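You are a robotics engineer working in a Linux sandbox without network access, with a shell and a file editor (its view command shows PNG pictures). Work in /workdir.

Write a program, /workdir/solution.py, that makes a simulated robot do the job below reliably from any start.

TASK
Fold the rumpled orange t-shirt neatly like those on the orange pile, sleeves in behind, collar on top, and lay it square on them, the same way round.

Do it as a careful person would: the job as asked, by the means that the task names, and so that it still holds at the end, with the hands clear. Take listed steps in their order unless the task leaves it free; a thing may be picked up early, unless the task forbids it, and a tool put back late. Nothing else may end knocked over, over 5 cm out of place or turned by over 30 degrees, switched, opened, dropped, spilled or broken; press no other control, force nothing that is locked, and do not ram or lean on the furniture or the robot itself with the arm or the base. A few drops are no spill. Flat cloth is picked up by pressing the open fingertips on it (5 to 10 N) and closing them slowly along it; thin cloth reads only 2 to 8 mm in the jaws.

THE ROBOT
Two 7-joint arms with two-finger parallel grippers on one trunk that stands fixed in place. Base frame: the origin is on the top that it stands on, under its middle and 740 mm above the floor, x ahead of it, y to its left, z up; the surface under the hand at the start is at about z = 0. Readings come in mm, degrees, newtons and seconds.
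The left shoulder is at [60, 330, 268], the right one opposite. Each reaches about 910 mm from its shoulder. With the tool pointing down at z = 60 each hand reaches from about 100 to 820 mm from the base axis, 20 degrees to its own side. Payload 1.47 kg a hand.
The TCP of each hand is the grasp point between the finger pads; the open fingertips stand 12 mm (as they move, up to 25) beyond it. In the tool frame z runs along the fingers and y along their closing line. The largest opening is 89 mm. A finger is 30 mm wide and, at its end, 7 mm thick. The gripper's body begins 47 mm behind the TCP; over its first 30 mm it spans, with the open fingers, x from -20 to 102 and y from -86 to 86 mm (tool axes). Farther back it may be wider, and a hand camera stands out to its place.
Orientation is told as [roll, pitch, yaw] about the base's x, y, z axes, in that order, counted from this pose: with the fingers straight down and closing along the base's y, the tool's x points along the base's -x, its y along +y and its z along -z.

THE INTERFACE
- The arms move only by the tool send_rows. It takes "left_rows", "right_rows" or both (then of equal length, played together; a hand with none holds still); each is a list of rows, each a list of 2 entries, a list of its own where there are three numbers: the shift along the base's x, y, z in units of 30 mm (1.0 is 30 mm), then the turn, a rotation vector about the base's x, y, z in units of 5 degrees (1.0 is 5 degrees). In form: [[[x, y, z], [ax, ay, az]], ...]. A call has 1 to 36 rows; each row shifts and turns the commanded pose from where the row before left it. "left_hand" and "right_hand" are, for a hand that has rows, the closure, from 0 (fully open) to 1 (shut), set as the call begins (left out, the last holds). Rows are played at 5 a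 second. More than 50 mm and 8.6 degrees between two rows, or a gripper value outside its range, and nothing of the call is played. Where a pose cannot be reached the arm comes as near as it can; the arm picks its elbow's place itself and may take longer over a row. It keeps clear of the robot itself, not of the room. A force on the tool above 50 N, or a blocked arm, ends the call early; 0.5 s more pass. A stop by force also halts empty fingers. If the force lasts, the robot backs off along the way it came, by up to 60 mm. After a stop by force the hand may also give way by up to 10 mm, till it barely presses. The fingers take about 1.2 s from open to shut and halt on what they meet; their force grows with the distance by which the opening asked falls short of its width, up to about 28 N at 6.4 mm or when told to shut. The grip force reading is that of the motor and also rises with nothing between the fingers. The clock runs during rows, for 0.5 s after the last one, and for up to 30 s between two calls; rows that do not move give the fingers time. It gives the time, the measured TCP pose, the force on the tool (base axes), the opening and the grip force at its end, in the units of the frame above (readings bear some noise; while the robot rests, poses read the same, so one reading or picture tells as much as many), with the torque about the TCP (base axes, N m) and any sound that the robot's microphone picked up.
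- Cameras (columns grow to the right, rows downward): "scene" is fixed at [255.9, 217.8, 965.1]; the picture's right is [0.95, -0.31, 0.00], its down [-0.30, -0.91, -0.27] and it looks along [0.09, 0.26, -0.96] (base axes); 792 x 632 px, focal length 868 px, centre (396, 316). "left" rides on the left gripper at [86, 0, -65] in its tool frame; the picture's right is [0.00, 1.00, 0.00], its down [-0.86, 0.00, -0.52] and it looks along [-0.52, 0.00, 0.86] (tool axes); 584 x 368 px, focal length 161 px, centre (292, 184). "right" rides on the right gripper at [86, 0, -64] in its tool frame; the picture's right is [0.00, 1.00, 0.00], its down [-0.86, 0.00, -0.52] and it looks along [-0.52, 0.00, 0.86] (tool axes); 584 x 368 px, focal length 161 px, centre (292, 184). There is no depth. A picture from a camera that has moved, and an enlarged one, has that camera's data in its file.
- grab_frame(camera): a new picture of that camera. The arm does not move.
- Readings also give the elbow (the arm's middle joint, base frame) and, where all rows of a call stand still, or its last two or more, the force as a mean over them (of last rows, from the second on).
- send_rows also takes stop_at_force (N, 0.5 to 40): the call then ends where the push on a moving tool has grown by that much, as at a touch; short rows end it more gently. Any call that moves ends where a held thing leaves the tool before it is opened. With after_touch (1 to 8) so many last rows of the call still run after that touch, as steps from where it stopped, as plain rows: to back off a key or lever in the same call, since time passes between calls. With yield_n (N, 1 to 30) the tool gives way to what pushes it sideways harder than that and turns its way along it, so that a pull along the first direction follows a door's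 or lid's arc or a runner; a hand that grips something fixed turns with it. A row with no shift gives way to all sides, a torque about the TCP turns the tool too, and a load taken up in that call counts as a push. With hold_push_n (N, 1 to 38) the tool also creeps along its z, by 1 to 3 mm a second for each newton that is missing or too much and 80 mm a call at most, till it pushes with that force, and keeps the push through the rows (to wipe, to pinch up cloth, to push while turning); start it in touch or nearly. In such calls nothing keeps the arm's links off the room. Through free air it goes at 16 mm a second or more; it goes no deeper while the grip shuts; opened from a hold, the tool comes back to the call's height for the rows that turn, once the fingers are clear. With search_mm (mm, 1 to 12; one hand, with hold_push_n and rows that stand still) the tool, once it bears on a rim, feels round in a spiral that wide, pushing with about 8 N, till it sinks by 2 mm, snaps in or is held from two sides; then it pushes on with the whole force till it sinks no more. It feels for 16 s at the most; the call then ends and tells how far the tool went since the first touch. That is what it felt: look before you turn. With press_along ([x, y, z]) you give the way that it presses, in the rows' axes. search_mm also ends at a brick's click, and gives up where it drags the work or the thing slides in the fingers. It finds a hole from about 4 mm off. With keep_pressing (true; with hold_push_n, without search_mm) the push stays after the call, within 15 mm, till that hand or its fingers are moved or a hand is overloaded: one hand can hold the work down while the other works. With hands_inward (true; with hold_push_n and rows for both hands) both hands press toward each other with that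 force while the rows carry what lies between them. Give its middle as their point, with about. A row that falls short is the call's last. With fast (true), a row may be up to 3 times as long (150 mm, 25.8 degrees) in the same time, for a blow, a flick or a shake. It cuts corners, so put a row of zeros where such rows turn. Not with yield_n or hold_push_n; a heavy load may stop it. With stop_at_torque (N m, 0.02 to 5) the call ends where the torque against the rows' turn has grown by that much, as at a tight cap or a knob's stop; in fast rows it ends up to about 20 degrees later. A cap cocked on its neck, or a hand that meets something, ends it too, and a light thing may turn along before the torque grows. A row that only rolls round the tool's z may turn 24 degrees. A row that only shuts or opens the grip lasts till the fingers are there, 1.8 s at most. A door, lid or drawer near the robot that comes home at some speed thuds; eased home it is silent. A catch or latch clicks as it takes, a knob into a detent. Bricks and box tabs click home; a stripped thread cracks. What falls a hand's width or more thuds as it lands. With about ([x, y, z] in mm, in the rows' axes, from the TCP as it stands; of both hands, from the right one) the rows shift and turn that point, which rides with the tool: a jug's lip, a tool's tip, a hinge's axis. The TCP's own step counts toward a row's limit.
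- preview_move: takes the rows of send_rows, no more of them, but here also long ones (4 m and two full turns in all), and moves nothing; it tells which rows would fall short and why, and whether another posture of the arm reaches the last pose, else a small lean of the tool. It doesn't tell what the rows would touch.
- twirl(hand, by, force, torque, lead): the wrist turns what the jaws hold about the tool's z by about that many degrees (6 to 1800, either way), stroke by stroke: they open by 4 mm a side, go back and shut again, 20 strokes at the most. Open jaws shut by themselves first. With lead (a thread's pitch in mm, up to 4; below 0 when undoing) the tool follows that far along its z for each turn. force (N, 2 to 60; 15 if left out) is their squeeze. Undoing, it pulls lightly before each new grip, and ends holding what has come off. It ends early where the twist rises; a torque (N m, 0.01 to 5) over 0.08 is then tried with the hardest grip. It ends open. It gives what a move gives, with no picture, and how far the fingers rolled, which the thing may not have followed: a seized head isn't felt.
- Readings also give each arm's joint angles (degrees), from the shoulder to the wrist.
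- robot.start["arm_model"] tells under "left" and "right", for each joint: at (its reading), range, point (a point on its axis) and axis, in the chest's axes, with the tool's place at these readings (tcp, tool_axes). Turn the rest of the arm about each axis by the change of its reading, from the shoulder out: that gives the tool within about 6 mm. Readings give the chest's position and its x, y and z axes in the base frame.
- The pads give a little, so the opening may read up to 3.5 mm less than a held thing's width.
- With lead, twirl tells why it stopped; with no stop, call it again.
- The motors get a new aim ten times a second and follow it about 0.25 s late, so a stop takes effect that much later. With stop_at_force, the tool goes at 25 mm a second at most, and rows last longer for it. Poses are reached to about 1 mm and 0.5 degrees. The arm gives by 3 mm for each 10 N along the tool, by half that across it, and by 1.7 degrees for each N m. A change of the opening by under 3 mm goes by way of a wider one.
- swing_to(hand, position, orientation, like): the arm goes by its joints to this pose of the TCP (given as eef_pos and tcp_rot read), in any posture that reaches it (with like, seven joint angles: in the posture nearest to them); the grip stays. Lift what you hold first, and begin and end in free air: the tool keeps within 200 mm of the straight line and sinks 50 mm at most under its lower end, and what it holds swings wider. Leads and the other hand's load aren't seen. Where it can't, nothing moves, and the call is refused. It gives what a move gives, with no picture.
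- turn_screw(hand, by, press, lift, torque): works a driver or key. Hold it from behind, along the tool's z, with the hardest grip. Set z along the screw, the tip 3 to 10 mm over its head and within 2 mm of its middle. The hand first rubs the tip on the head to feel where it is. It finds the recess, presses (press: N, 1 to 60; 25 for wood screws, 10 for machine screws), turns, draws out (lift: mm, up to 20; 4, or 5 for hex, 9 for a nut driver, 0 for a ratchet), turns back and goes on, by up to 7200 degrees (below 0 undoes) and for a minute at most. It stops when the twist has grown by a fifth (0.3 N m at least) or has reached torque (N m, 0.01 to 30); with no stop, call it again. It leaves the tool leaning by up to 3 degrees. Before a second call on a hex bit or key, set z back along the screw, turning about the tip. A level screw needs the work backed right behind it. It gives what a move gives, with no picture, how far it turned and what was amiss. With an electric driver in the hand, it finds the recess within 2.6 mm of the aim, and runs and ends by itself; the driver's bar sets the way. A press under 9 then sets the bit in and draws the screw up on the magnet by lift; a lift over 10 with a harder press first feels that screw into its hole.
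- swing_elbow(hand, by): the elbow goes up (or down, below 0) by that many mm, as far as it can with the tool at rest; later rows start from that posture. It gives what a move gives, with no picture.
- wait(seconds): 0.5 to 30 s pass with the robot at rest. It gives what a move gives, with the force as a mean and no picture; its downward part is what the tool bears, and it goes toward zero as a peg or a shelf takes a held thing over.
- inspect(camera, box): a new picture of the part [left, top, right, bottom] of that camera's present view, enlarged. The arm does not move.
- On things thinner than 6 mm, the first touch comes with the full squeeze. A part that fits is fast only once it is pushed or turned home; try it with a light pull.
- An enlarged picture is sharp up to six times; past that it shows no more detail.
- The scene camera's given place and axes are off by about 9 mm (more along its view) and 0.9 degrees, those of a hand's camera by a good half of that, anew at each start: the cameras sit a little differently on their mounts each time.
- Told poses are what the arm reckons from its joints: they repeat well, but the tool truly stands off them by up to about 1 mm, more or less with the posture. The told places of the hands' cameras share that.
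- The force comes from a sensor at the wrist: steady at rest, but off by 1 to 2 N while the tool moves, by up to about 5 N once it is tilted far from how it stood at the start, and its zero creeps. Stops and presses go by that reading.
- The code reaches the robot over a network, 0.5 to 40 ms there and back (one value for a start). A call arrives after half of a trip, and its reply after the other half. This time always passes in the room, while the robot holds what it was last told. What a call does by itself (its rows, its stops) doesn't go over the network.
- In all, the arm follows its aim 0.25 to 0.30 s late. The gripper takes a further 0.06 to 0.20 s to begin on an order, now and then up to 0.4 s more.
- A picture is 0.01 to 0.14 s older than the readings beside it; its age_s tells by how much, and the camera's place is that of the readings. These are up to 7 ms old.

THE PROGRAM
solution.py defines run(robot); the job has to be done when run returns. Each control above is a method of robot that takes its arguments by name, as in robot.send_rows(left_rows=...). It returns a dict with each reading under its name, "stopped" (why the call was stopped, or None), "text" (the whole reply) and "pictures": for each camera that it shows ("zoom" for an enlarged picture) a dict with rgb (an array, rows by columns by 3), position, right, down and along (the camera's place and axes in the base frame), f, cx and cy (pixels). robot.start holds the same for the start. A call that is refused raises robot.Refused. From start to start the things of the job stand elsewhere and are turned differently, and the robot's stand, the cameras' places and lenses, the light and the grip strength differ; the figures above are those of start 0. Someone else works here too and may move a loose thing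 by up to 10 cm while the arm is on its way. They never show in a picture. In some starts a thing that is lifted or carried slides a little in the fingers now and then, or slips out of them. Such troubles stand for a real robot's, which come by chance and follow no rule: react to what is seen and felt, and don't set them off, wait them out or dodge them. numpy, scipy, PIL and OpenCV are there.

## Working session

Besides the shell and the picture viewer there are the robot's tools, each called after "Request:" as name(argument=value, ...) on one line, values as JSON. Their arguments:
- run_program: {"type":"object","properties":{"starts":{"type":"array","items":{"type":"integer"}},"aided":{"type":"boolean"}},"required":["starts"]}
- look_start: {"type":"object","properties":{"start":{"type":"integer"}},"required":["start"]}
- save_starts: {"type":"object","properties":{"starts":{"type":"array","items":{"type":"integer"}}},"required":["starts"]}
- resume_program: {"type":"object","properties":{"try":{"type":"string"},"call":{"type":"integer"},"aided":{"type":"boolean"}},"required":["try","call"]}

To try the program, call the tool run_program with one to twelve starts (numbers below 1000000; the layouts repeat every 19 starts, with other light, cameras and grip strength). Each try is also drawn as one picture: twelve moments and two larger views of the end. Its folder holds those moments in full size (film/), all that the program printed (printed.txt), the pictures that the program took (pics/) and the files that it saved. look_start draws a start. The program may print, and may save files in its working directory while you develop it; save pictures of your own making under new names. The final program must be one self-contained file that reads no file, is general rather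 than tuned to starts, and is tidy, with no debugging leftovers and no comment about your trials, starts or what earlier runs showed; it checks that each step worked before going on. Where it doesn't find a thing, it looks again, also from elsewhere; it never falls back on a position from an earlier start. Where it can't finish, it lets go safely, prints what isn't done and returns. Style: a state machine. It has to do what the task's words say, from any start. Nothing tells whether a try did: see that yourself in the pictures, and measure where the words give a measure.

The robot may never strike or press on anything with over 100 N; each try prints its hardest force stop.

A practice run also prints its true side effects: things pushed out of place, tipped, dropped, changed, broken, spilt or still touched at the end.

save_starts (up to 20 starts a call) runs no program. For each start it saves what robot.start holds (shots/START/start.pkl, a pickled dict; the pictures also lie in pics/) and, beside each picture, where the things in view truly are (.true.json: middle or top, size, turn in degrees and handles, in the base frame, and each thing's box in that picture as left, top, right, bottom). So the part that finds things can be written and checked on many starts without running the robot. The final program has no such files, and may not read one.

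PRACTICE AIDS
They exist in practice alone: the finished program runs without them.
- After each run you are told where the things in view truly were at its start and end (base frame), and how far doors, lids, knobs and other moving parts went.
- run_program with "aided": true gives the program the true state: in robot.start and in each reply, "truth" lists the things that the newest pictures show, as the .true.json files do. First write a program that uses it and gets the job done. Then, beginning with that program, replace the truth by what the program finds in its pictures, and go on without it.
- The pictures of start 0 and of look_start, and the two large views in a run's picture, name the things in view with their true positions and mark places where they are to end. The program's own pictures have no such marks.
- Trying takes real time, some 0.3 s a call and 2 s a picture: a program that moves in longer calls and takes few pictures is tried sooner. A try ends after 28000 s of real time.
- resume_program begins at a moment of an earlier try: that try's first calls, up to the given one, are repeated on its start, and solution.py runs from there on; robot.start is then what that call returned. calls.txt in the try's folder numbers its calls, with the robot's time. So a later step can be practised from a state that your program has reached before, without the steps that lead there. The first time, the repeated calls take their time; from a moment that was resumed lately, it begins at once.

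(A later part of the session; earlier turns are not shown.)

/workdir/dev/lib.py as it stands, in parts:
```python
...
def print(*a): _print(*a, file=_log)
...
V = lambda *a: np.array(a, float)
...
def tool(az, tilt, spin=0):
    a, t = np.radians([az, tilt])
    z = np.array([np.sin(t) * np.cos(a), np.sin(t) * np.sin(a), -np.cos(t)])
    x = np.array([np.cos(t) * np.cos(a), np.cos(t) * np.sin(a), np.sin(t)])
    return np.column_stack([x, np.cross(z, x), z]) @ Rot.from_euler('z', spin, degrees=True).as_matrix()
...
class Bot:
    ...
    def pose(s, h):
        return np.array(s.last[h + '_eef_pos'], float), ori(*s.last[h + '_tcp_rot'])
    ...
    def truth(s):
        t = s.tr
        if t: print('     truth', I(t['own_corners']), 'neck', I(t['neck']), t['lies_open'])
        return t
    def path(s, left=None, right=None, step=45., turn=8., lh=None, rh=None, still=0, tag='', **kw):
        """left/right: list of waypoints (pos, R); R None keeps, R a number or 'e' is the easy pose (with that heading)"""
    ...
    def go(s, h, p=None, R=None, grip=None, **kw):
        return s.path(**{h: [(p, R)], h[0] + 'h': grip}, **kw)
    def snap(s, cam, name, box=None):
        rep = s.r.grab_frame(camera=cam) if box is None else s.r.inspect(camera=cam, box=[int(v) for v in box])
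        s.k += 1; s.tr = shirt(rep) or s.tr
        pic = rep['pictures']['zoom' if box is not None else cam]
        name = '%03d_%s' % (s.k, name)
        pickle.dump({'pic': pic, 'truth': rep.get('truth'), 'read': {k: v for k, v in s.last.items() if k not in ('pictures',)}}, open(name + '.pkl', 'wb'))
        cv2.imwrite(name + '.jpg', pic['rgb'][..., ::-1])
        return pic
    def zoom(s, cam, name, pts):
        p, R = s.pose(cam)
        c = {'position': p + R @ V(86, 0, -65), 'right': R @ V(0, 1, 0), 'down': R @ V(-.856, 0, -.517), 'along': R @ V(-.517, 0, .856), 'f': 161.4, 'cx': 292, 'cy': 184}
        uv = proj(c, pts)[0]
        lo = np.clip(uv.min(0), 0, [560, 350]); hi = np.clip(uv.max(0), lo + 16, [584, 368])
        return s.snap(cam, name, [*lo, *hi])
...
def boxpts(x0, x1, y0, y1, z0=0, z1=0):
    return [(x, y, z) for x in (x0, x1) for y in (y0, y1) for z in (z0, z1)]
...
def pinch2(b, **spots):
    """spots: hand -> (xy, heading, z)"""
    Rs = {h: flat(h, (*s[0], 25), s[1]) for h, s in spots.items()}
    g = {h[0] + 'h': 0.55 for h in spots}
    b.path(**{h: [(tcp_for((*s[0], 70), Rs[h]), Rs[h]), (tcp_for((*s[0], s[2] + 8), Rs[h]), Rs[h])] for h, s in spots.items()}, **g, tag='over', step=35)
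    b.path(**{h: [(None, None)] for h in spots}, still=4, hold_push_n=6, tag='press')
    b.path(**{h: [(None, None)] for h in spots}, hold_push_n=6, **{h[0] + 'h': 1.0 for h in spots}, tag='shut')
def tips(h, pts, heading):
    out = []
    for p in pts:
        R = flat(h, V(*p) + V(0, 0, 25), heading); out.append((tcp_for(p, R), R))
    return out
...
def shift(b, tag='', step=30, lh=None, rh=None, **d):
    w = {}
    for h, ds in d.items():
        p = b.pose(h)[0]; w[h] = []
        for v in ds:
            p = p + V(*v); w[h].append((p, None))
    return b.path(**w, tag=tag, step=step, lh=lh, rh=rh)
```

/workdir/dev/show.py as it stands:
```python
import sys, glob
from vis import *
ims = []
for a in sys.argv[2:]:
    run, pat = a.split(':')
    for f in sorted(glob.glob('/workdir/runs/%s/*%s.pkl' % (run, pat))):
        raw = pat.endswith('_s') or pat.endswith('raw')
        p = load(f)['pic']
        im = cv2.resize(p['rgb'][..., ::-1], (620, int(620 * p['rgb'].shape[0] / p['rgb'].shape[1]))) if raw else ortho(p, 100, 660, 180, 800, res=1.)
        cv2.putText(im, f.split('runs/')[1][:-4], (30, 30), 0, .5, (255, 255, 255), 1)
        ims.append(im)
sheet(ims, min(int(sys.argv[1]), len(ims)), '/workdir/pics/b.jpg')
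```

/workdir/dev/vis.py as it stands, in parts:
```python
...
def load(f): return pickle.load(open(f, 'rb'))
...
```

View /workdir/pics/b.jpg

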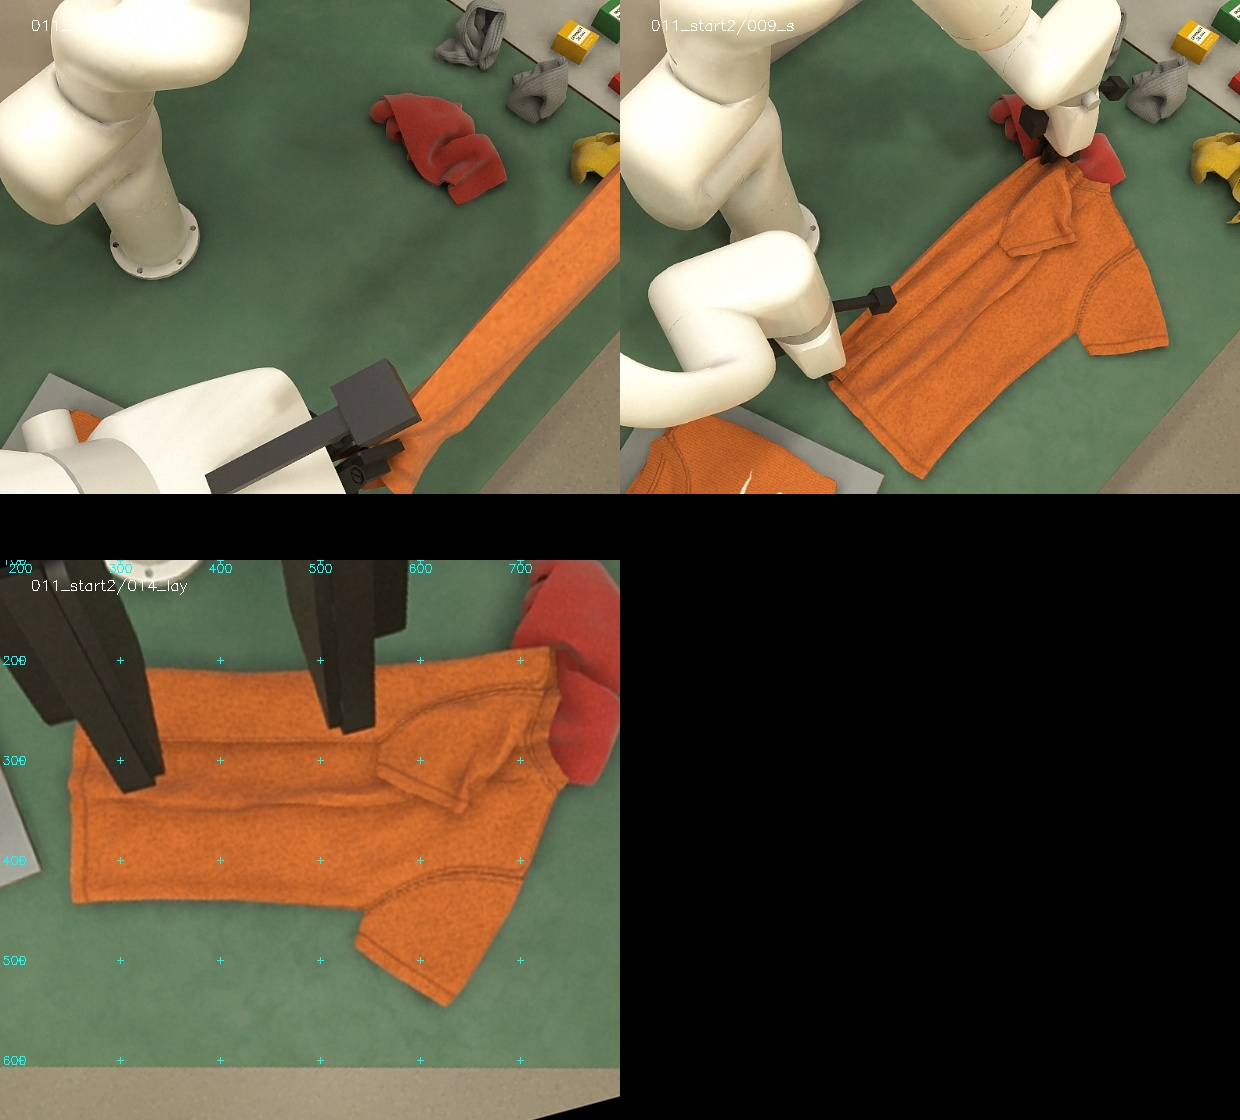

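```bash
cd /workdir/dev; cat e5.py; cat ../runs/009_start2/log.txt | cut -c1-200; tail -2 ../runs/011_start2/calls.txt
```

```text
def top(b, name):
    b.go('left', (440, 480, 590), tool(15, 22), tag='look', grip=0)
    b.zoom('left', name, boxpts(100, 640, 200, 780))
    return b.truth()
def run(robot):
    b = Bot(robot)
    b.path(left=[((260, 750, 360), 'e'), ((540, 750, 50), 'e')], right=[((260, 200, 360), 'e'), ((540, 200, 50), 'e')], tag='lay')
    b.go('left', grip=0.4)
    b.go('left', (530, 700, 200), 'e')
    t = top(b, 'diag')
    p = V(*t['own_corners'][3]); u = V(*t['centre']) - p; u[2] = 0; u /= np.linalg.norm(u); p = p + 15 * u
    b.go('left', (p[0] + 80, p[1], 250), 'e', grip=0.55)
    b.pinch('left', p, 'e', opening=40)
    b.path(left=[((330, 520, 250), 'e'), ((430, 580, 560), 'e')], right=[((480, 220, 200), 'e'), ((430, 260, 490), 'e')], tag='raise')
    b.truth()
    b.path(left=[((430, 630, 560), None)], right=[((430, 230, 490), None)], stop_at_force=2.5, tag='stretch')
    b.truth(); b.snap('scene', 's')
    pl, pr = b.pose('left')[0], b.pose('right')[0]; w = pl[1] - pr[1] - 10
    yr = 255; yl = yr + w
    b.path(left=[((190, yl, 530), 'e'), ((220, yl, 470), 'e'), ((500, yl, 180), 'e'), ((620, yl, 35), 'e')],
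           right=[((220, yr, 460), 'e'), ((230, yr, 400), 'e'), ((480, yr, 120), 'e'), ((555, yr, 35), 'e')], tag='lay', step=35)
    b.truth()
    b.path(left=[(None, None)], right=[(None, None)], lh=0.5, rh=0.5)
    b.path(left=[((600, yl, 120), 'e')], right=[((520, 150, 150), 'e')])
    top(b, 'flat')
#1 21r 64.0s lay | L [541, 751, 51] F[0.3, -1.9, 0.5] w3.9 ex251 | R [540, 200, 52] F[0.2, 2.5, 1.1] w2.3 ex242
#2 29r 65.3s  | L [540, 751, 50] F[0.1, 0.1, 0.4] w53.1 ex251
#3 39r 67.5s  | L [530, 700, 200] F[0.2, 0.0, 0.7] w53.1 ex203
#4 53r 70.2s look | L [439, 479, 589] F[0.3, -0.2, 0.2] w88.8 ex39
     truth [[528, 184, 28], [410, 435, 2], [611, 739, 10], [260, 376, 8]] neck [365, 633, 3] 0.63
#6 69r 73.4s  | L [355, 382, 252] F[0.4, -0.2, 0.2] w40.5 ex-38
#7 76r 75.0s over | L [274, 383, 50] F[0.4, 0.2, 0.3] w40.5 ex14
#8 84r 76.8s touch | L [274, 383, 28] F[0.5, 0.3, 2.1] w40.5 ex42
     ! stopped in row 2 (left hand): the force on the tool changed by as much as was asked; the commanded pose now lies on the row's line, as far along as the tool got
#9 116r 82.3s shut | L [274, 382, 29] F[0.8, -1.0, 6.1] w4.4 ex38
#10 135r 85.8s raise | L [429, 580, 558] F[0.3, -0.4, -0.5] w4.4 ex96 | R [430, 261, 490] F[0.6, 0.9, 1.4] w2.3 ex146
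     truth [[427, 256, 462], [441, 267, 201], [509, 599, 49], [424, 577, 540]] neck [409, 641, 297] 0.15
#11 146r 88.2s stretch | L [430, 614, 559] F[0.1, -2.4, -0.6] w4.4 ex116 | R [430, 239, 489] F[1.0, 3.1, 1.6] w2.3 ex136
     ! stopped in row 2 (left hand): the force on the tool changed by as much as was asked; the commanded pose now lies on the row's line, as far along as the tool got
     truth [[427, 235, 461], [439, 248, 228], [449, 540, 56], [425, 611, 542]] neck [458, 662, 295] 0.12
#13 181r 94.3s lay | L [619, 619, 35] F[-0.1, -1.2, 0.0] w4.4 ex273 | R [554, 255, 35] F[0.8, 2.1, 0.9] w2.3 ex250
     truth [[546, 245, 10], [354, 241, 11], [190, 519, 1], [612, 616, 19]] neck [409, 680, 2] 0.76
#14 190r 96.1s  | L [619, 620, 35] F[0.4, 0.2, 0.1] w44.4 ex273 | R [555, 255, 36] F[0.9, 0.6, 0.6] w43.9 ex251
#15 198r 98.2s  | L [600, 620, 120] F[0.4, 0.1, 0.3] w44.4 ex240 | R [520, 150, 149] F[0.2, 0.1, -0.2] w43.9 ex234
#16 200r 101.2s look | L [441, 479, 590] F[1.3, 0.2, -0.1] w88.3 ex40
     truth [[549, 261, 20], [355, 241, 11], [190, 520, 1], [614, 619, -82]] neck [412, 680, 2] 0.77
70 168.1 s send_rows
71 168.1 s inspect
```

```bash
cd /workdir/dev; cat >> lib.py <<'EOF'
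def tip_of(b, h):
    p, R = b.pose(h)
    return p + 23 * R[:, 2] - 12 * R[:, 0] * np.clip(R[2, 0] * 6, -1, 1)
def both(b, pl, pr, hl, hr, **kw):
    return b.path(left=tips('left', pl, hl), right=tips('right', pr, hr), **kw)
def release(b, out, hands=('left', 'right'), opening=24):
    b.path(**{h: [(None, None)] for h in hands}, **{h[0] + 'h': 1 - opening / 89 for h in hands}, tag='open')
    shift(b, **{h: [V(*out, 0) * 8 + V(0, 0, 12), V(*out, 0) * 15 + V(0, 0, 70)] for h in hands}, tag='off')
def top(b, name, box=(100, 640, 200, 800)):
    b.path(left=[((440, 500, 590), tool(15, 22))], right=[((380, 30, 250), 'e')], tag='look', lh=0)
    b.zoom('left', name, boxpts(*box))
    return b.truth()
EOF
cat > e8.py <<'EOF'
def run(robot):
    b = Bot(robot)
    b.path(left=[((440, 640, 250), tool(60, 0))], right=[((420, 200, 200), tool(70, 5))])
    pinch2(b, left=((422, 690), 80, 0), right=((432, 272), 75, 0))
    b.truth()
    L = 420
    both(b, [(450, 690, 200), (600, 690, 420), (640, 670, 400), (620, 670, 350), (420, 680, 90), (330, 675, 10)],
            [(450, 272, 200), (570, 272, 420), (610, 250, 400), (590, 250, 350), (330, 272, 90), (230, 268, 10)], 70, 62, tag='lay', step=35)
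    b.truth(); b.snap('scene', 's')
    release(b, (-1, 0))
    top(b, 'lay')
EOF
cat lib.py e8.py > ../solution.py
```

```text
(no output)
```

Request:
resume_program(try="011_start2", call=71, aided=true)

```text
start 2: the program ran to its end; ended at 194 s after 10 calls; force stops 0; side effects: none; picture: runs/012_start2/film.png
truly, at the start (base frame, mm): orange t-shirt middle [392.0, 481.0, 35.0], its own corners (two of the hem, then the upper outer ends) [[397.0, 562.0, 2.0], [415.0, 486.0, 1.0], [294.0, 464.0, 1.0], [465.0, 542.0, 3.0]], the middle of its top edge [339.0, 390.0, 2.0], 17% lying open; folded orange t-shirt middle [315.0, 50.0, 40.0], turned 113.0 degrees; folded orange t-shirt middle [307.0, 40.0, 19.0], turned 110.0 degrees; shirt board middle [311.0, 45.0, 5.0], turned 112.0 degrees
truly, at the end (base frame, mm): orange t-shirt middle [440.0, 471.0, 0.0], its own corners (two of the hem, then the upper outer ends) [[226.0, 246.0, 6.0], [554.0, 208.0, 2.0], [610.0, 541.0, -96.0], [409.0, 593.0, 12.0]], the middle of its top edge [465.0, 684.0, 2.0], 82% lying open; folded orange t-shirt middle [315.0, 50.0, 40.0], turned 113.0 degrees; folded orange t-shirt middle [307.0, 40.0, 19.0], turned 110.0 degrees; shirt board middle [311.0, 45.0, 5.0], turned 112.0 degrees
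```

```bash
cd /workdir/dev; cat ../runs/012_start2/log.txt | cut -c1-220; python3 show.py 2 012_start2:_s 012_start2:lay; tail -1 ../runs/012_start2/calls.txt
```

```text
#1 2r 171.3s  | L [440, 639, 250] F[0.6, 0.2, 0.3] w26.0 ex120 | R [420, 199, 200] F[0.4, 0.1, 0.1] w26.0 ex184
#2 5r 173.4s over | L [421, 690, 31] F[0.6, 0.2, 0.4] w40.0 ex233 | R [433, 277, 32] F[0.6, 0.0, 0.1] w40.0 ex219
#3 13r 175.0s press | L [422, 690, 26] F[-0.5, -1.1, 6.3] w40.5 ex237 | R [434, 279, 27] F[-0.1, -0.7, 6.2] w40.5 ex220
#4 50r 180.6s shut | L [422, 692, 26] F[-0.4, 0.1, 6.0] w3.9 ex237 | R [434, 280, 28] F[0.5, 0.9, 5.7] w2.3 ex220
     truth [[430, 264, 2], [285, 272, 18], [348, 637, 20], [521, 649, 7]] neck [291, 719, 24] 0.65
#5 91r 187.9s lay | L [330, 674, 31] F[0.6, -0.1, 2.1] w3.9 ex179 | R [230, 268, 28] F[0.8, 0.2, 2.0] w2.3 ex141
     truth [[222, 251, 4], [554, 208, 2], [609, 541, -95], [407, 598, 12]] neck [465, 684, 2] 0.81
#7 103r 189.9s open | L [330, 674, 30] F[-0.1, 0.3, 0.9] w23.9 ex181 | R [230, 267, 28] F[0.2, 0.1, 0.8] w24.4 ex141
#8 109r 191.4s off | L [306, 675, 111] F[0.6, 0.2, 0.5] w23.9 ex103 | R [206, 267, 110] F[0.2, 0.1, 0.2] w24.4 ex127
#9 111r 194.4s look | L [440, 499, 590] F[0.2, 0.9, 0.1] w88.8 ex34 | R [380, 29, 250] F[0.6, 0.1, -0.1] w24.4 ex101
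     truth [[226, 246, 6], [554, 208, 2], [610, 541, -96], [409, 593, 12]] neck [465, 684, 2] 0.82
81 194.4 s inspect
```

View /workdir/pics/b.jpg

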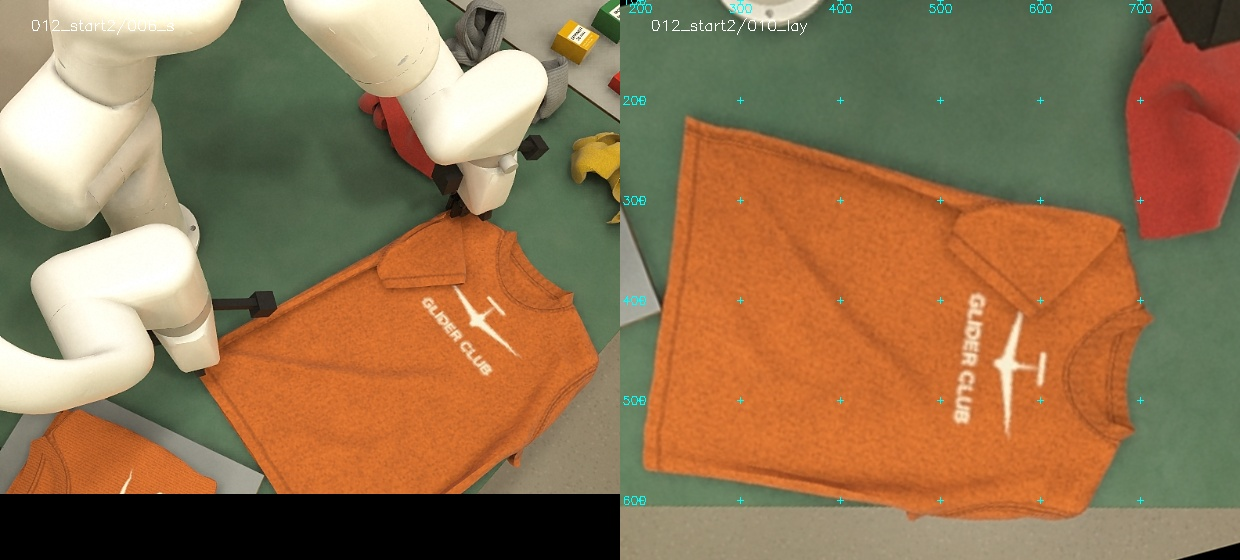

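```bash
cd /workdir/dev; cat > e9.py <<'EOF'
def run(robot):
    b = Bot(robot)
    b.path(left=[((390, 640, 250), tool(65, 0))], right=[((320, 200, 200), tool(75, 5))])
    pinch2(b, left=((365, 683), 80, 0), right=((288, 257), 80, 0))
    b.truth()
    both(b, [(350, 688, 150), (260, 700, 390), (185, 704, 380), (185, 704, 355), (500, 704, 45), (545, 704, 8)],
            [(290, 260, 150), (240, 268, 390), (190, 270, 380), (190, 270, 355), (500, 270, 45), (545, 270, 8)], 75, 72, tag='lay', step=35)
    b.truth(); b.snap('scene', 's')
    release(b, (1, 0))
    top(b, 'lay')
EOF
cat lib.py e9.py > ../solution.py
```

```text
(no output)
```

Request:
resume_program(try="012_start2", call=81, aided=true)

```text
start 2: the program ran to its end; ended at 223 s after 10 calls; force stops 0; side effects: none; picture: runs/013_start2/film.png
truly, at the start (base frame, mm): orange t-shirt middle [392.0, 481.0, 35.0], its own corners (two of the hem, then the upper outer ends) [[397.0, 562.0, 2.0], [415.0, 486.0, 1.0], [294.0, 464.0, 1.0], [465.0, 542.0, 3.0]], the middle of its top edge [339.0, 390.0, 2.0], 17% lying open; folded orange t-shirt middle [315.0, 50.0, 40.0], turned 113.0 degrees; folded orange t-shirt middle [307.0, 40.0, 19.0], turned 110.0 degrees; shirt board middle [311.0, 45.0, 5.0], turned 112.0 degrees
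truly, at the end (base frame, mm): orange t-shirt middle [432.0, 509.0, 6.0], its own corners (two of the hem, then the upper outer ends) [[504.0, 255.0, 13.0], [304.0, 260.0, 10.0], [198.0, 623.0, 4.0], [537.0, 624.0, 5.0]], the middle of its top edge [457.0, 725.0, 2.0], 74% lying open; folded orange t-shirt middle [315.0, 50.0, 40.0], turned 113.0 degrees; folded orange t-shirt middle [307.0, 40.0, 19.0], turned 110.0 degrees; shirt board middle [311.0, 45.0, 5.0], turned 112.0 degrees
```

```bash
cd /workdir/dev; cat ../runs/013_start2/log.txt | cut -c1-220; python3 show.py 2 013_start2:_s 013_start2:lay; tail -1 ../runs/013_start2/calls.txt
```

```text
#1 3r 197.6s  | L [390, 640, 251] F[0.5, 0.2, 0.1] w88.8 ex72 | R [321, 200, 200] F[0.7, 0.1, 0.4] w24.4 ex135
#2 9r 200.3s over | L [364, 685, 31] F[0.4, 0.3, 0.3] w40.5 ex198 | R [288, 257, 31] F[0.0, -0.1, 0.0] w40.5 ex163
#3 18r 201.9s press | L [366, 685, 25] F[-0.6, -0.6, 6.5] w40.5 ex203 | R [288, 258, 26] F[-0.2, -0.5, 5.6] w40.5 ex163
#4 62r 207.4s shut | L [366, 685, 26] F[0.3, -1.2, 6.7] w3.9 ex202 | R [289, 260, 27] F[0.1, -0.1, 6.0] w5.3 ex163
     truth [[245, 243, 6], [541, 206, 2], [612, 546, -87], [405, 593, 13]] neck [453, 689, 2] 0.8
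#5 126r 215.2s lay | L [543, 703, 30] F[-0.2, 0.3, 1.5] w3.7 ex283 | R [546, 270, 33] F[0.8, 0.9, 5.4] w5.3 ex260
     truth [[511, 257, 10], [304, 260, 9], [198, 623, 4], [537, 623, 5]] neck [460, 725, 2] 0.73
#7 158r 217.5s open | L [543, 703, 29] F[0.5, 0.2, 0.8] w23.7 ex283 | R [546, 270, 34] F[1.4, 0.0, 2.0] w23.9 ex261
#8 169r 218.8s off | L [566, 703, 111] F[0.3, 0.2, 0.4] w23.7 ex272 | R [567, 268, 110] F[1.0, 0.2, 0.7] w23.9 ex260
#9 177r 222.6s look | L [440, 501, 589] F[0.4, 0.0, 0.3] w88.8 ex37 | R [381, 30, 251] F[0.6, 0.2, 0.0] w23.9 ex101
     truth [[504, 255, 13], [304, 260, 10], [198, 623, 4], [537, 624, 5]] neck [457, 725, 2] 0.74
91 222.6 s inspect
```

View /workdir/pics/b.jpg

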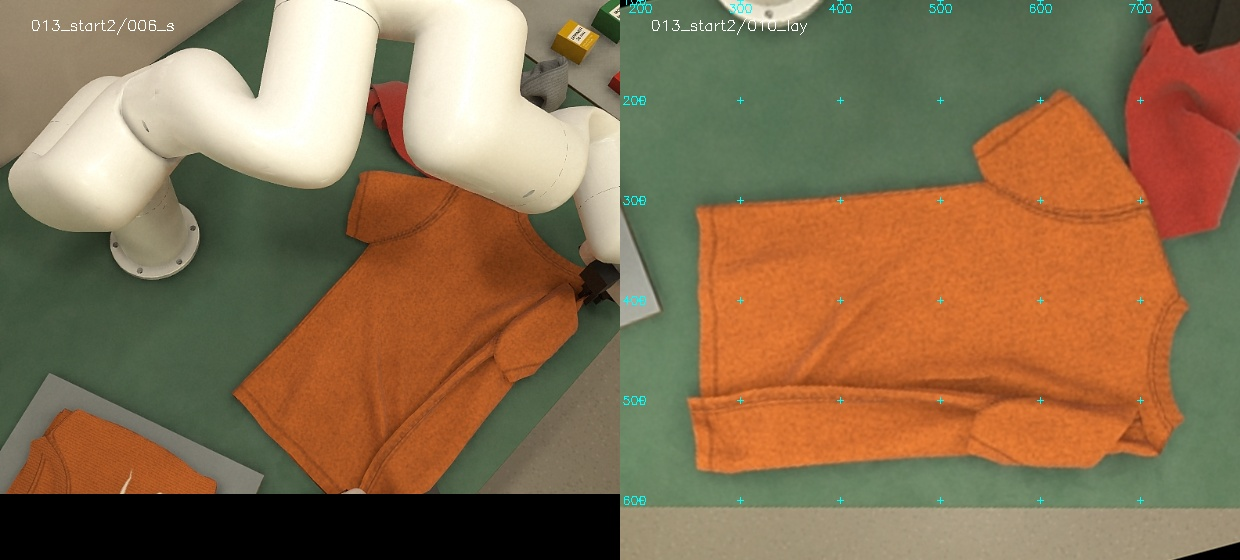

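```bash
cd /workdir/dev; cat > e10.py <<'EOF'
def run(robot):
    b = Bot(robot)
    b.path(left=[((280, 600, 250), tool(70, 0))], right=[((330, 200, 200), tool(75, 5))])
    pinch2(b, left=((214, 612), 80, 0), right=((316, 276), 80, 0))
    b.truth()
    both(b, [(250, 612, 55), (330, 612, 95), (410, 612, 75), (466, 612, 22)],
            [(335, 276, 22), (365, 276, 36), (392, 276, 30), (407, 276, 14)], 78, 78, tag='fold', step=25)
    b.truth()
    release(b, (1, 0))
    top(b, 'flapB')
EOF
cat lib.py e10.py > ../solution.py
```

```text
(no output)
```

Request:
resume_program(try="013_start2", call=91, aided=true)

```text
start 2: the program ran to its end; ended at 243 s after 9 calls; force stops 0; side effects: none; picture: runs/014_start2/film.png
truly, at the start (base frame, mm): orange t-shirt middle [392.0, 481.0, 35.0], its own corners (two of the hem, then the upper outer ends) [[397.0, 562.0, 2.0], [415.0, 486.0, 1.0], [294.0, 464.0, 1.0], [465.0, 542.0, 3.0]], the middle of its top edge [339.0, 390.0, 2.0], 17% lying open; folded orange t-shirt middle [315.0, 50.0, 40.0], turned 113.0 degrees; folded orange t-shirt middle [307.0, 40.0, 19.0], turned 110.0 degrees; shirt board middle [311.0, 45.0, 5.0], turned 112.0 degrees
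truly, at the end (base frame, mm): orange t-shirt middle [459.0, 510.0, 8.0], its own corners (two of the hem, then the upper outer ends) [[492.0, 254.0, 13.0], [423.0, 263.0, 26.0], [461.0, 619.0, 19.0], [537.0, 624.0, 4.0]], the middle of its top edge [448.0, 724.0, 2.0], 49% lying open; folded orange t-shirt middle [315.0, 50.0, 40.0], turned 113.0 degrees; folded orange t-shirt middle [307.0, 40.0, 19.0], turned 110.0 degrees; shirt board middle [311.0, 45.0, 5.0], turned 112.0 degrees
```

```bash
cd /workdir/dev; cat ../runs/014_start2/log.txt | cut -c1-220; python3 show.py 2 014_start2:flapB; tail -1 ../runs/014_start2/calls.txt
```

```text
#1 5r 225.8s  | L [281, 599, 250] F[0.4, 0.4, 0.2] w88.8 ex-42 | R [331, 200, 200] F[0.6, 0.2, 0.0] w23.9 ex151
#2 12r 227.7s over | L [213, 612, 32] F[0.5, 0.3, 0.6] w39.6 ex64 | R [315, 276, 31] F[0.6, 0.0, 0.4] w40.0 ex182
#3 25r 229.3s press | L [214, 613, 26] F[-0.1, -1.2, 7.0] w40.0 ex77 | R [316, 277, 26] F[0.4, -0.9, 5.7] w40.5 ex182
#4 49r 231.6s shut | L [215, 614, 27] F[1.2, -0.2, 5.9] w3.9 ex76 | R [317, 277, 27] F[2.0, -0.7, 7.0] w3.2 ex184
     truth [[490, 255, 13], [314, 264, 13], [216, 624, 0], [536, 624, 4]] neck [447, 723, 2] 0.72
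#5 96r 236.0s fold | L [465, 611, 44] F[0.2, 0.3, 0.7] w3.9 ex215 | R [406, 277, 33] F[0.1, -0.2, 1.9] w3.2 ex215
     truth [[492, 254, 13], [402, 265, 18], [466, 621, 18], [537, 624, 4]] neck [448, 724, 2] 0.49
#6 117r 237.9s open | L [465, 611, 44] F[0.5, 0.4, 0.7] w23.9 ex215 | R [406, 278, 32] F[-0.3, 0.0, 1.0] w23.9 ex215
#7 128r 240.1s off | L [488, 610, 125] F[0.4, 0.2, 0.4] w23.9 ex186 | R [428, 278, 113] F[0.6, 0.1, -0.1] w24.4 ex216
#8 131r 243.0s look | L [440, 500, 590] F[0.5, 0.3, 0.8] w88.8 ex34 | R [380, 29, 250] F[0.5, 0.1, 0.0] w24.4 ex99
     truth [[492, 254, 13], [423, 263, 26], [461, 619, 19], [537, 624, 4]] neck [448, 724, 2] 0.49
100 243.0 s inspect
```

View /workdir/pics/b.jpg

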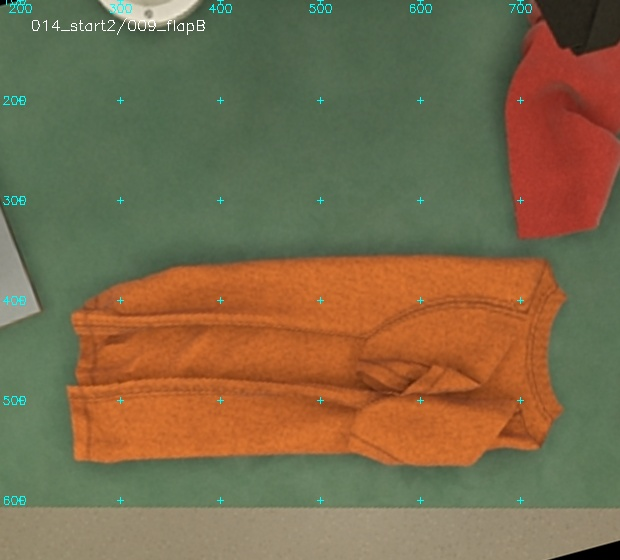

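```bash
cd /workdir/dev; cat > e11.py <<'EOF'
def run(robot):
    b = Bot(robot)
    b.path(left=[((460, 300, 250), tool(0, 0))], right=[((380, -50, 250), 'e')])
    pinch2(b, left=((457, 268), 0, 0))
    b.truth()
    b.path(left=tips('left', [(457, 300, 50), (457, 390, 105), (455, 500, 115)], 0), tag='fold', step=25)
    b.snap('scene', 's')
    b.path(left=tips('left', [(453, 600, 100), (452, 685, 35)], 0), tag='fold', step=25)
    b.truth(); b.snap('scene', 's')
    release(b, (0, 1), hands=['left'])
    top(b, 'half')
EOF
cat lib.py e11.py > ../solution.py
```

```text
(no output)
```

Request:
resume_program(try="014_start2", call=100, aided=true)

```text
start 2: the program ran to its end; ended at 264 s after 12 calls; force stops 0; side effects: none; picture: runs/015_start2/film.png
truly, at the start (base frame, mm): orange t-shirt middle [392.0, 481.0, 35.0], its own corners (two of the hem, then the upper outer ends) [[397.0, 562.0, 2.0], [415.0, 486.0, 1.0], [294.0, 464.0, 1.0], [465.0, 542.0, 3.0]], the middle of its top edge [339.0, 390.0, 2.0], 17% lying open; folded orange t-shirt middle [315.0, 50.0, 40.0], turned 113.0 degrees; folded orange t-shirt middle [307.0, 40.0, 19.0], turned 110.0 degrees; shirt board middle [311.0, 45.0, 5.0], turned 112.0 degrees
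truly, at the end (base frame, mm): orange t-shirt middle [458.0, 595.0, 14.0], its own corners (two of the hem, then the upper outer ends) [[483.0, 705.0, 39.0], [455.0, 636.0, 40.0], [465.0, 617.0, 9.0], [536.0, 622.0, 3.0]], the middle of its top edge [445.0, 719.0, 2.0], 26% lying open; folded orange t-shirt middle [315.0, 50.0, 40.0], turned 113.0 degrees; folded orange t-shirt middle [307.0, 40.0, 19.0], turned 110.0 degrees; shirt board middle [311.0, 45.0, 5.0], turned 112.0 degrees
```

```bash
cd /workdir/dev; cat ../runs/015_start2/log.txt | cut -c1-220; python3 show.py 2 015_start2:_s 015_start2:half; tail -1 ../runs/015_start2/calls.txt
```

```text
#1 4r 246.2s  | L [461, 300, 250] F[0.3, 0.7, 0.4] w88.8 ex42 | R [380, -50, 249] F[0.5, 0.1, -0.4] w24.4 ex62
#2 8r 248.1s over | L [456, 268, 31] F[-0.1, 0.3, 0.4] w39.6 ex158
#3 20r 249.7s press | L [457, 268, 26] F[-1.1, 0.3, 5.6] w40.0 ex163
#4 33r 251.2s shut | L [458, 269, 26] F[1.1, 1.4, 4.5] w3.7 ex163
     truth [[497, 250, 31], [417, 251, 32], [461, 613, 19], [536, 620, 4]] neck [445, 718, 2] 0.5
#5 63r 255.2s fold | L [454, 499, 135] F[0.2, 0.2, 0.2] w3.7 ex106
#7 90r 258.0s fold | L [452, 685, 57] F[0.0, 0.1, 0.4] w3.7 ex221
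     truth [[483, 691, 62], [452, 629, 48], [465, 617, 9], [536, 622, 3]] neck [445, 719, 2] 0.26
#9 102r 259.2s open | L [452, 685, 57] F[0.5, 0.2, 0.4] w23.7 ex221
#10 113r 260.5s off | L [452, 708, 139] F[0.4, 0.3, 0.4] w23.7 ex196
#11 120r 264.3s look | L [439, 501, 590] F[0.2, 0.6, 0.4] w88.8 ex37 | R [379, 30, 250] F[0.4, -0.2, 0.1] w24.4 ex101
     truth [[483, 705, 39], [455, 636, 40], [465, 617, 9], [536, 622, 3]] neck [445, 719, 2] 0.26
112 264.3 s inspect
```

View /workdir/pics/b.jpg

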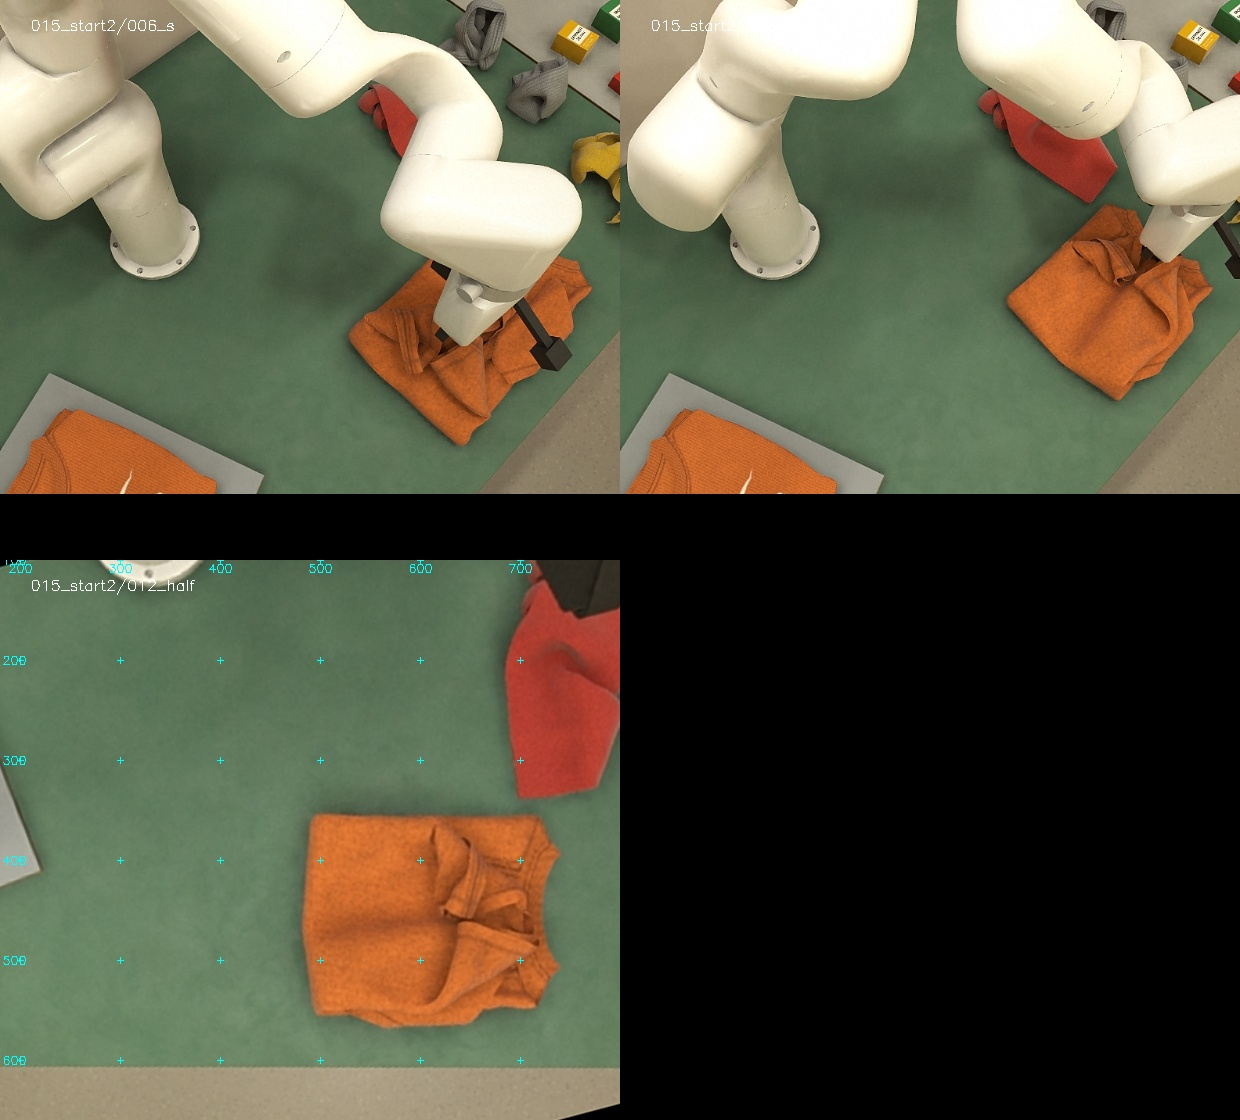

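```bash
cd /workdir/dev; cat > e12.py <<'EOF'
def run(robot):
    b = Bot(robot)
    b.path(left=[((455, 497, 250), tool(0, 0))], right=[((420, -300, 250), 'e')])
    pinch2(b, left=((455, 497), 0, 8))
    b.truth()
    b.path(left=tips('left', [(455, 520, 120), (455, 560, 260), (440, 480, 340)], 0), tag='lift', step=30)
    b.snap('scene', 's')
    a = np.radians(23); d = V(np.cos(a), np.sin(a), 0); c = V(315, 50, 0)
    b.path(left=tips('left', [(330, 200, 340)], -35) + tips('left', [c - 135 * d + V(0, 0, 330)], -67), tag='carry', step=30)
    b.truth(); b.snap('scene', 's')
    b.path(left=tips('left', [c - 135 * d + V(0, 0, 290), c + 60 * d + V(0, 0, 105), c + 103 * d + V(0, 0, 68)], -67), tag='lay', step=25)
    b.truth(); b.snap('scene', 's')
    release(b, d[:2], hands=['left'], opening=34)
    b.go('left', (330, 90, 330), tool(-40, 25), grip=0)
    b.zoom('left', 'end_raw', boxpts(130, 520, -140, 240, 0, 60)); b.truth()
EOF
cat lib.py e12.py > ../solution.py
```

```text
(no output)
```

Request:
resume_program(try="015_start2", call=112, aided=true)

```text
start 2: the program ran to its end; ended at 289 s after 14 calls; force stops 0; side effects: none; picture: runs/016_start2/film.png
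truly, at the start (base frame, mm): orange t-shirt middle [392.0, 481.0, 35.0], its own corners (two of the hem, then the upper outer ends) [[397.0, 562.0, 2.0], [415.0, 486.0, 1.0], [294.0, 464.0, 1.0], [465.0, 542.0, 3.0]], the middle of its top edge [339.0, 390.0, 2.0], 17% lying open; folded orange t-shirt middle [315.0, 50.0, 40.0], turned 113.0 degrees; folded orange t-shirt middle [307.0, 40.0, 19.0], turned 110.0 degrees; shirt board middle [311.0, 45.0, 5.0], turned 112.0 degrees
truly, at the end (base frame, mm): orange t-shirt middle [312.0, 57.0, 69.0], its own corners (two of the hem, then the upper outer ends) [[260.0, 31.0, 52.0], [197.0, 94.0, 53.0], [314.0, 19.0, 85.0], [235.0, -75.0, 51.0]], the middle of its top edge [233.0, 18.0, 53.0], 25% lying open; folded orange t-shirt middle [315.0, 50.0, 40.0], turned 113.0 degrees; folded orange t-shirt middle [307.0, 40.0, 19.0], turned 110.0 degrees; shirt board middle [311.0, 45.0, 5.0], turned 112.0 degrees
```

```bash
cd /workdir/dev; cat ../runs/016_start2/log.txt | cut -c1-220; python3 show.py 2 016_start2:_s 016_start2:raw; tail -1 ../runs/016_start2/calls.txt
```

```text
#1 3r 267.3s  | L [455, 496, 250] F[0.0, 0.5, 0.7] w88.8 ex60 | R [421, -298, 250] F[0.3, -0.1, -0.1] w24.4 ex4
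#2 13r 270.0s over | L [455, 498, 40] F[0.2, 0.3, 0.5] w40.5 ex172
#3 23r 271.6s press | L [456, 498, 29] F[0.2, 0.3, 1.7] w40.5 ex180
#4 34r 273.1s shut | L [456, 497, 29] F[-1.4, 0.1, 7.1] w4.4 ex182
     truth [[472, 688, 39], [453, 615, 34], [464, 607, 9], [536, 614, 4]] neck [443, 710, 2] 0.26
#5 55r 276.3s lift | L [439, 479, 360] F[0.5, 0.6, -0.3] w4.4 ex37
#7 79r 280.7s carry | L [190, -1, 354] F[0.4, 0.2, -0.2] w4.4 ex-37
     truth [[258, 17, 99], [161, 45, 99], [202, -20, 208], [186, -93, 91]] neck [222, 5, 115] 0.12
#9 107r 284.5s lay | L [410, 90, 91] F[-0.5, 0.3, 1.2] w4.4 ex125
     truth [[260, 31, 52], [197, 94, 54], [315, 19, 85], [235, -75, 51]] neck [234, 18, 54] 0.24
#11 118r 285.9s open | L [410, 90, 91] F[0.2, 0.6, 0.6] w34.5 ex124
#12 125r 287.3s off | L [430, 100, 173] F[0.4, 0.7, 0.4] w34.5 ex91
#13 127r 288.9s  | L [330, 89, 330] F[0.4, 0.4, 1.0] w88.8 ex-112
     truth [[260, 31, 52], [197, 94, 53], [314, 19, 85], [235, -75, 51]] neck [233, 18, 53] 0.25
126 289.0 s inspect
```

View /workdir/pics/b.jpg

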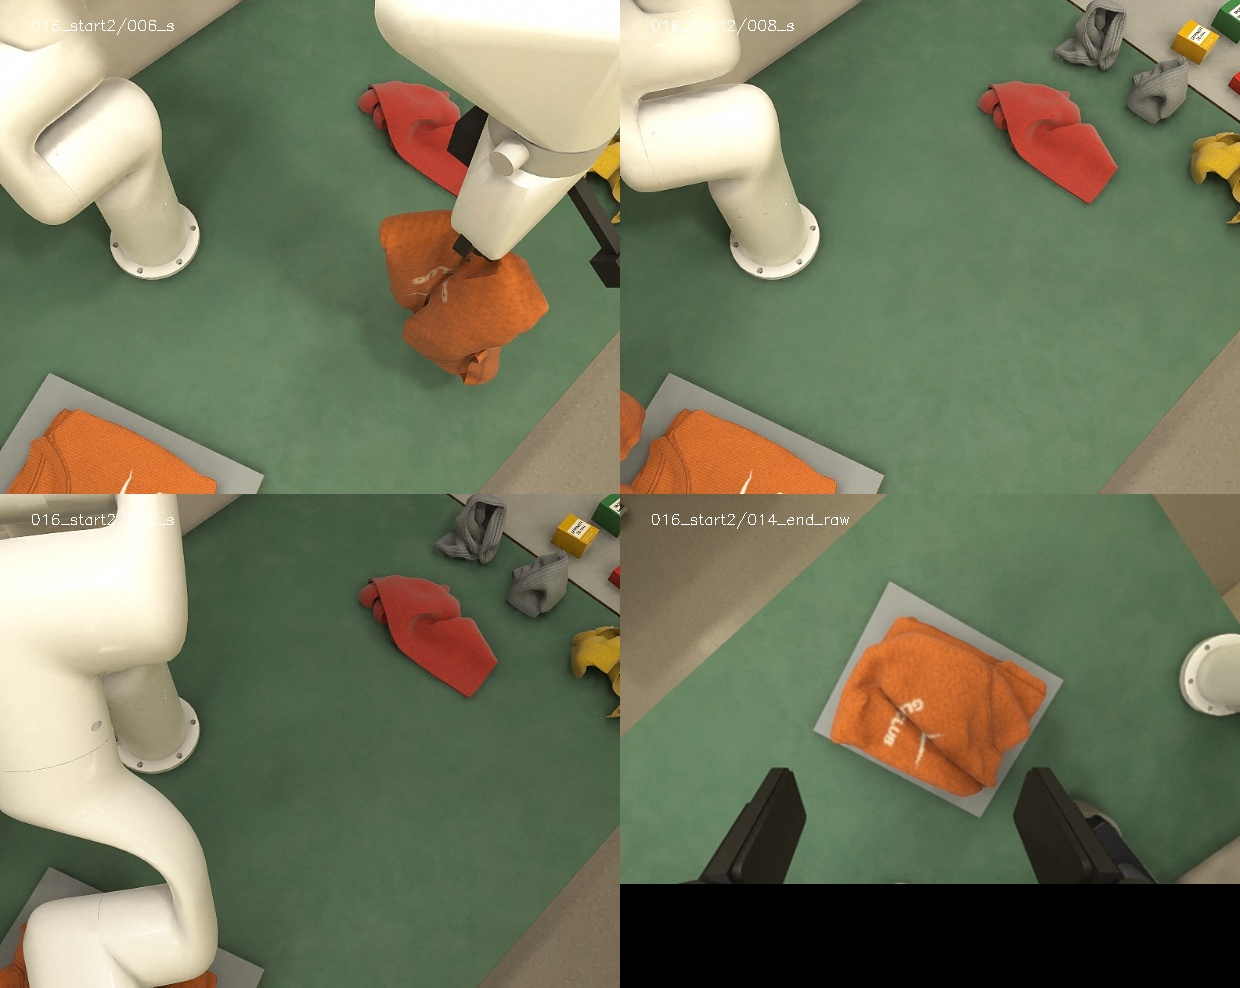

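```bash
cd /workdir/dev; cat > /tmp/lay.py <<'EOF'
import json,glob,numpy as np,cv2
ims=[]
for s in range(19):
    T={}
    for f in glob.glob('/workdir/shots/%d/pics/*.true.json'%s):
        d=json.load(open(f)); d=d if isinstance(d,list) else d.get('things',d)
        for t in d: T[(t['name'],round(t.get('centre',t.get('middle',[0,0,0]))[2]/10))]=t
    im=np.full((420,520,3),255,'u1')
    P=lambda p:(int((p[1]+300)*.42),int((p[0]+200)*.5*.84+20))
    out=[]
    for k,t in sorted(T.items(),key=lambda kv:kv[0][1]):
        if 'size' in t and ('folded orange' in k[0] or 'board' in k[0]):
            a=np.radians(t['yaw']); u=np.array([np.cos(a),np.sin(a)]); v=np.array([-u[1],u[0]])
            c=np.array(t['centre'][:2]); C=np.array([c+i*u*t['size'][0]/2+j*v*t['size'][1]/2 for i,j in((1,1),(1,-1),(-1,-1),(-1,1))])
            out.append('%s c%s yaw%d top2 %s %s'%(k[0][:6],c.astype(int),t['yaw'],C[0].astype(int),C[1].astype(int)))
        if 'red' in k[0]: red=t['centre']
    print(s,out[0],'|',out[-1],'| red',red)
EOF
python3 /tmp/lay.py; python3 -c "
import pickle
m=pickle.load(open('/workdir/shots/0/start.pkl','rb'))['arm_model']
print(m['left']['range'])"
```

```text
0 shirt  c[316  54] yaw76 top2 [197 217] [497 142] | folded c[322  55] yaw77 top2 [227 187] [465 132] | red [223.0, 747.0, 20.0]
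1 shirt  c[342 -30] yaw113 top2 [148  29] [433 150] | folded c[346 -26] yaw114 top2 [190  22] [413 121] | red [223.0, 747.0, 20.0]
2 shirt  c[311  45] yaw112 top2 [118 107] [406 223] | folded c[315  50] yaw113 top2 [160 101] [385 196] | red [223.0, 747.0, 20.0]
3 shirt  c[352 -49] yaw78 top2 [227 110] [530  45] | folded c[358 -48] yaw79 top2 [258  80] [498  34] | red [223.0, 747.0, 20.0]
4 shirt  c[314  56] yaw114 top2 [119 111] [402 237] | folded c[317  61] yaw115 top2 [160 106] [382 209] | red [223.0, 747.0, 20.0]
5 shirt  c[353  80] yaw99 top2 [179 184] [485 232] | folded c[358  83] yaw101 top2 [217 165] [457 211] | red [223.0, 747.0, 20.0]
6 shirt  c[304 -67] yaw62 top2 [228 120] [501 -24] | folded c[310 -67] yaw63 top2 [250  84] [467 -26] | red [223.0, 747.0, 20.0]
7 shirt  c[312 -57] yaw112 top2 [119   5] [407 121] | folded c[316 -52] yaw113 top2 [161   0] [386  94] | red [223.0, 747.0, 20.0]
8 shirt  c[337  24] yaw78 top2 [212 183] [515 118] | folded c[343  25] yaw79 top2 [243 153] [483 107] | red [223.0, 747.0, 20.0]
9 shirt  c[354  47] yaw64 top2 [271 231] [550  95] | folded c[360  47] yaw65 top2 [294 195] [516  92] | red [223.0, 747.0, 20.0]
10 shirt  c[308  26] yaw108 top2 [120 101] [415 197] | folded c[313  30] yaw110 top2 [161  89] [390 172] | red [223.0, 747.0, 20.0]
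11 shirt  c[350  27] yaw73 top2 [239 196] [536 106] | folded c[356  28] yaw74 top2 [268 164] [502  97] | red [223.0, 747.0, 20.0]
12 shirt  c[335 108] yaw80 top2 [204 262] [510 209] | folded c[341 109] yaw82 top2 [235 232] [476 198] | red [223.0, 747.0, 20.0]
13 shirt  c[328  45] yaw102 top2 [149 139] [452 204] | folded c[333  48] yaw103 top2 [189 125] [427 180] | red [223.0, 747.0, 20.0]
14 shirt  c[350  44] yaw106 top2 [165 126] [463 211] | folded c[354  48] yaw107 top2 [205 115] [439 186] | red [223.0, 747.0, 20.0]
15 shirt  c[343  21] yaw67 top2 [251 201] [536  80] | folded c[349  22] yaw69 top2 [273 166] [501  78] | red [223.0, 747.0, 20.0]
16 shirt  c[310  67] yaw114 top2 [115 122] [398 248] | folded c[314  72] yaw115 top2 [157 117] [379 220] | red [223.0, 747.0, 20.0]
17 shirt  c[351  90] yaw91 top2 [193 217] [503 222] | folded c[356  93] yaw93 top2 [228 193] [472 206] | red [223.0, 747.0, 20.0]
18 shirt  c[337 -29] yaw102 top2 [158  65] [461 130] | folded c[342 -25] yaw103 top2 [198  52] [436 107] | red [223.0, 747.0, 20.0]
[[-175.0, 175.0], [-116.0, 118.0], [-175.0, 175.0], [-3.0, 181.0], [-175.0, 175.0], [-95.0, 178.0], [-175.0, 175.0]]
```

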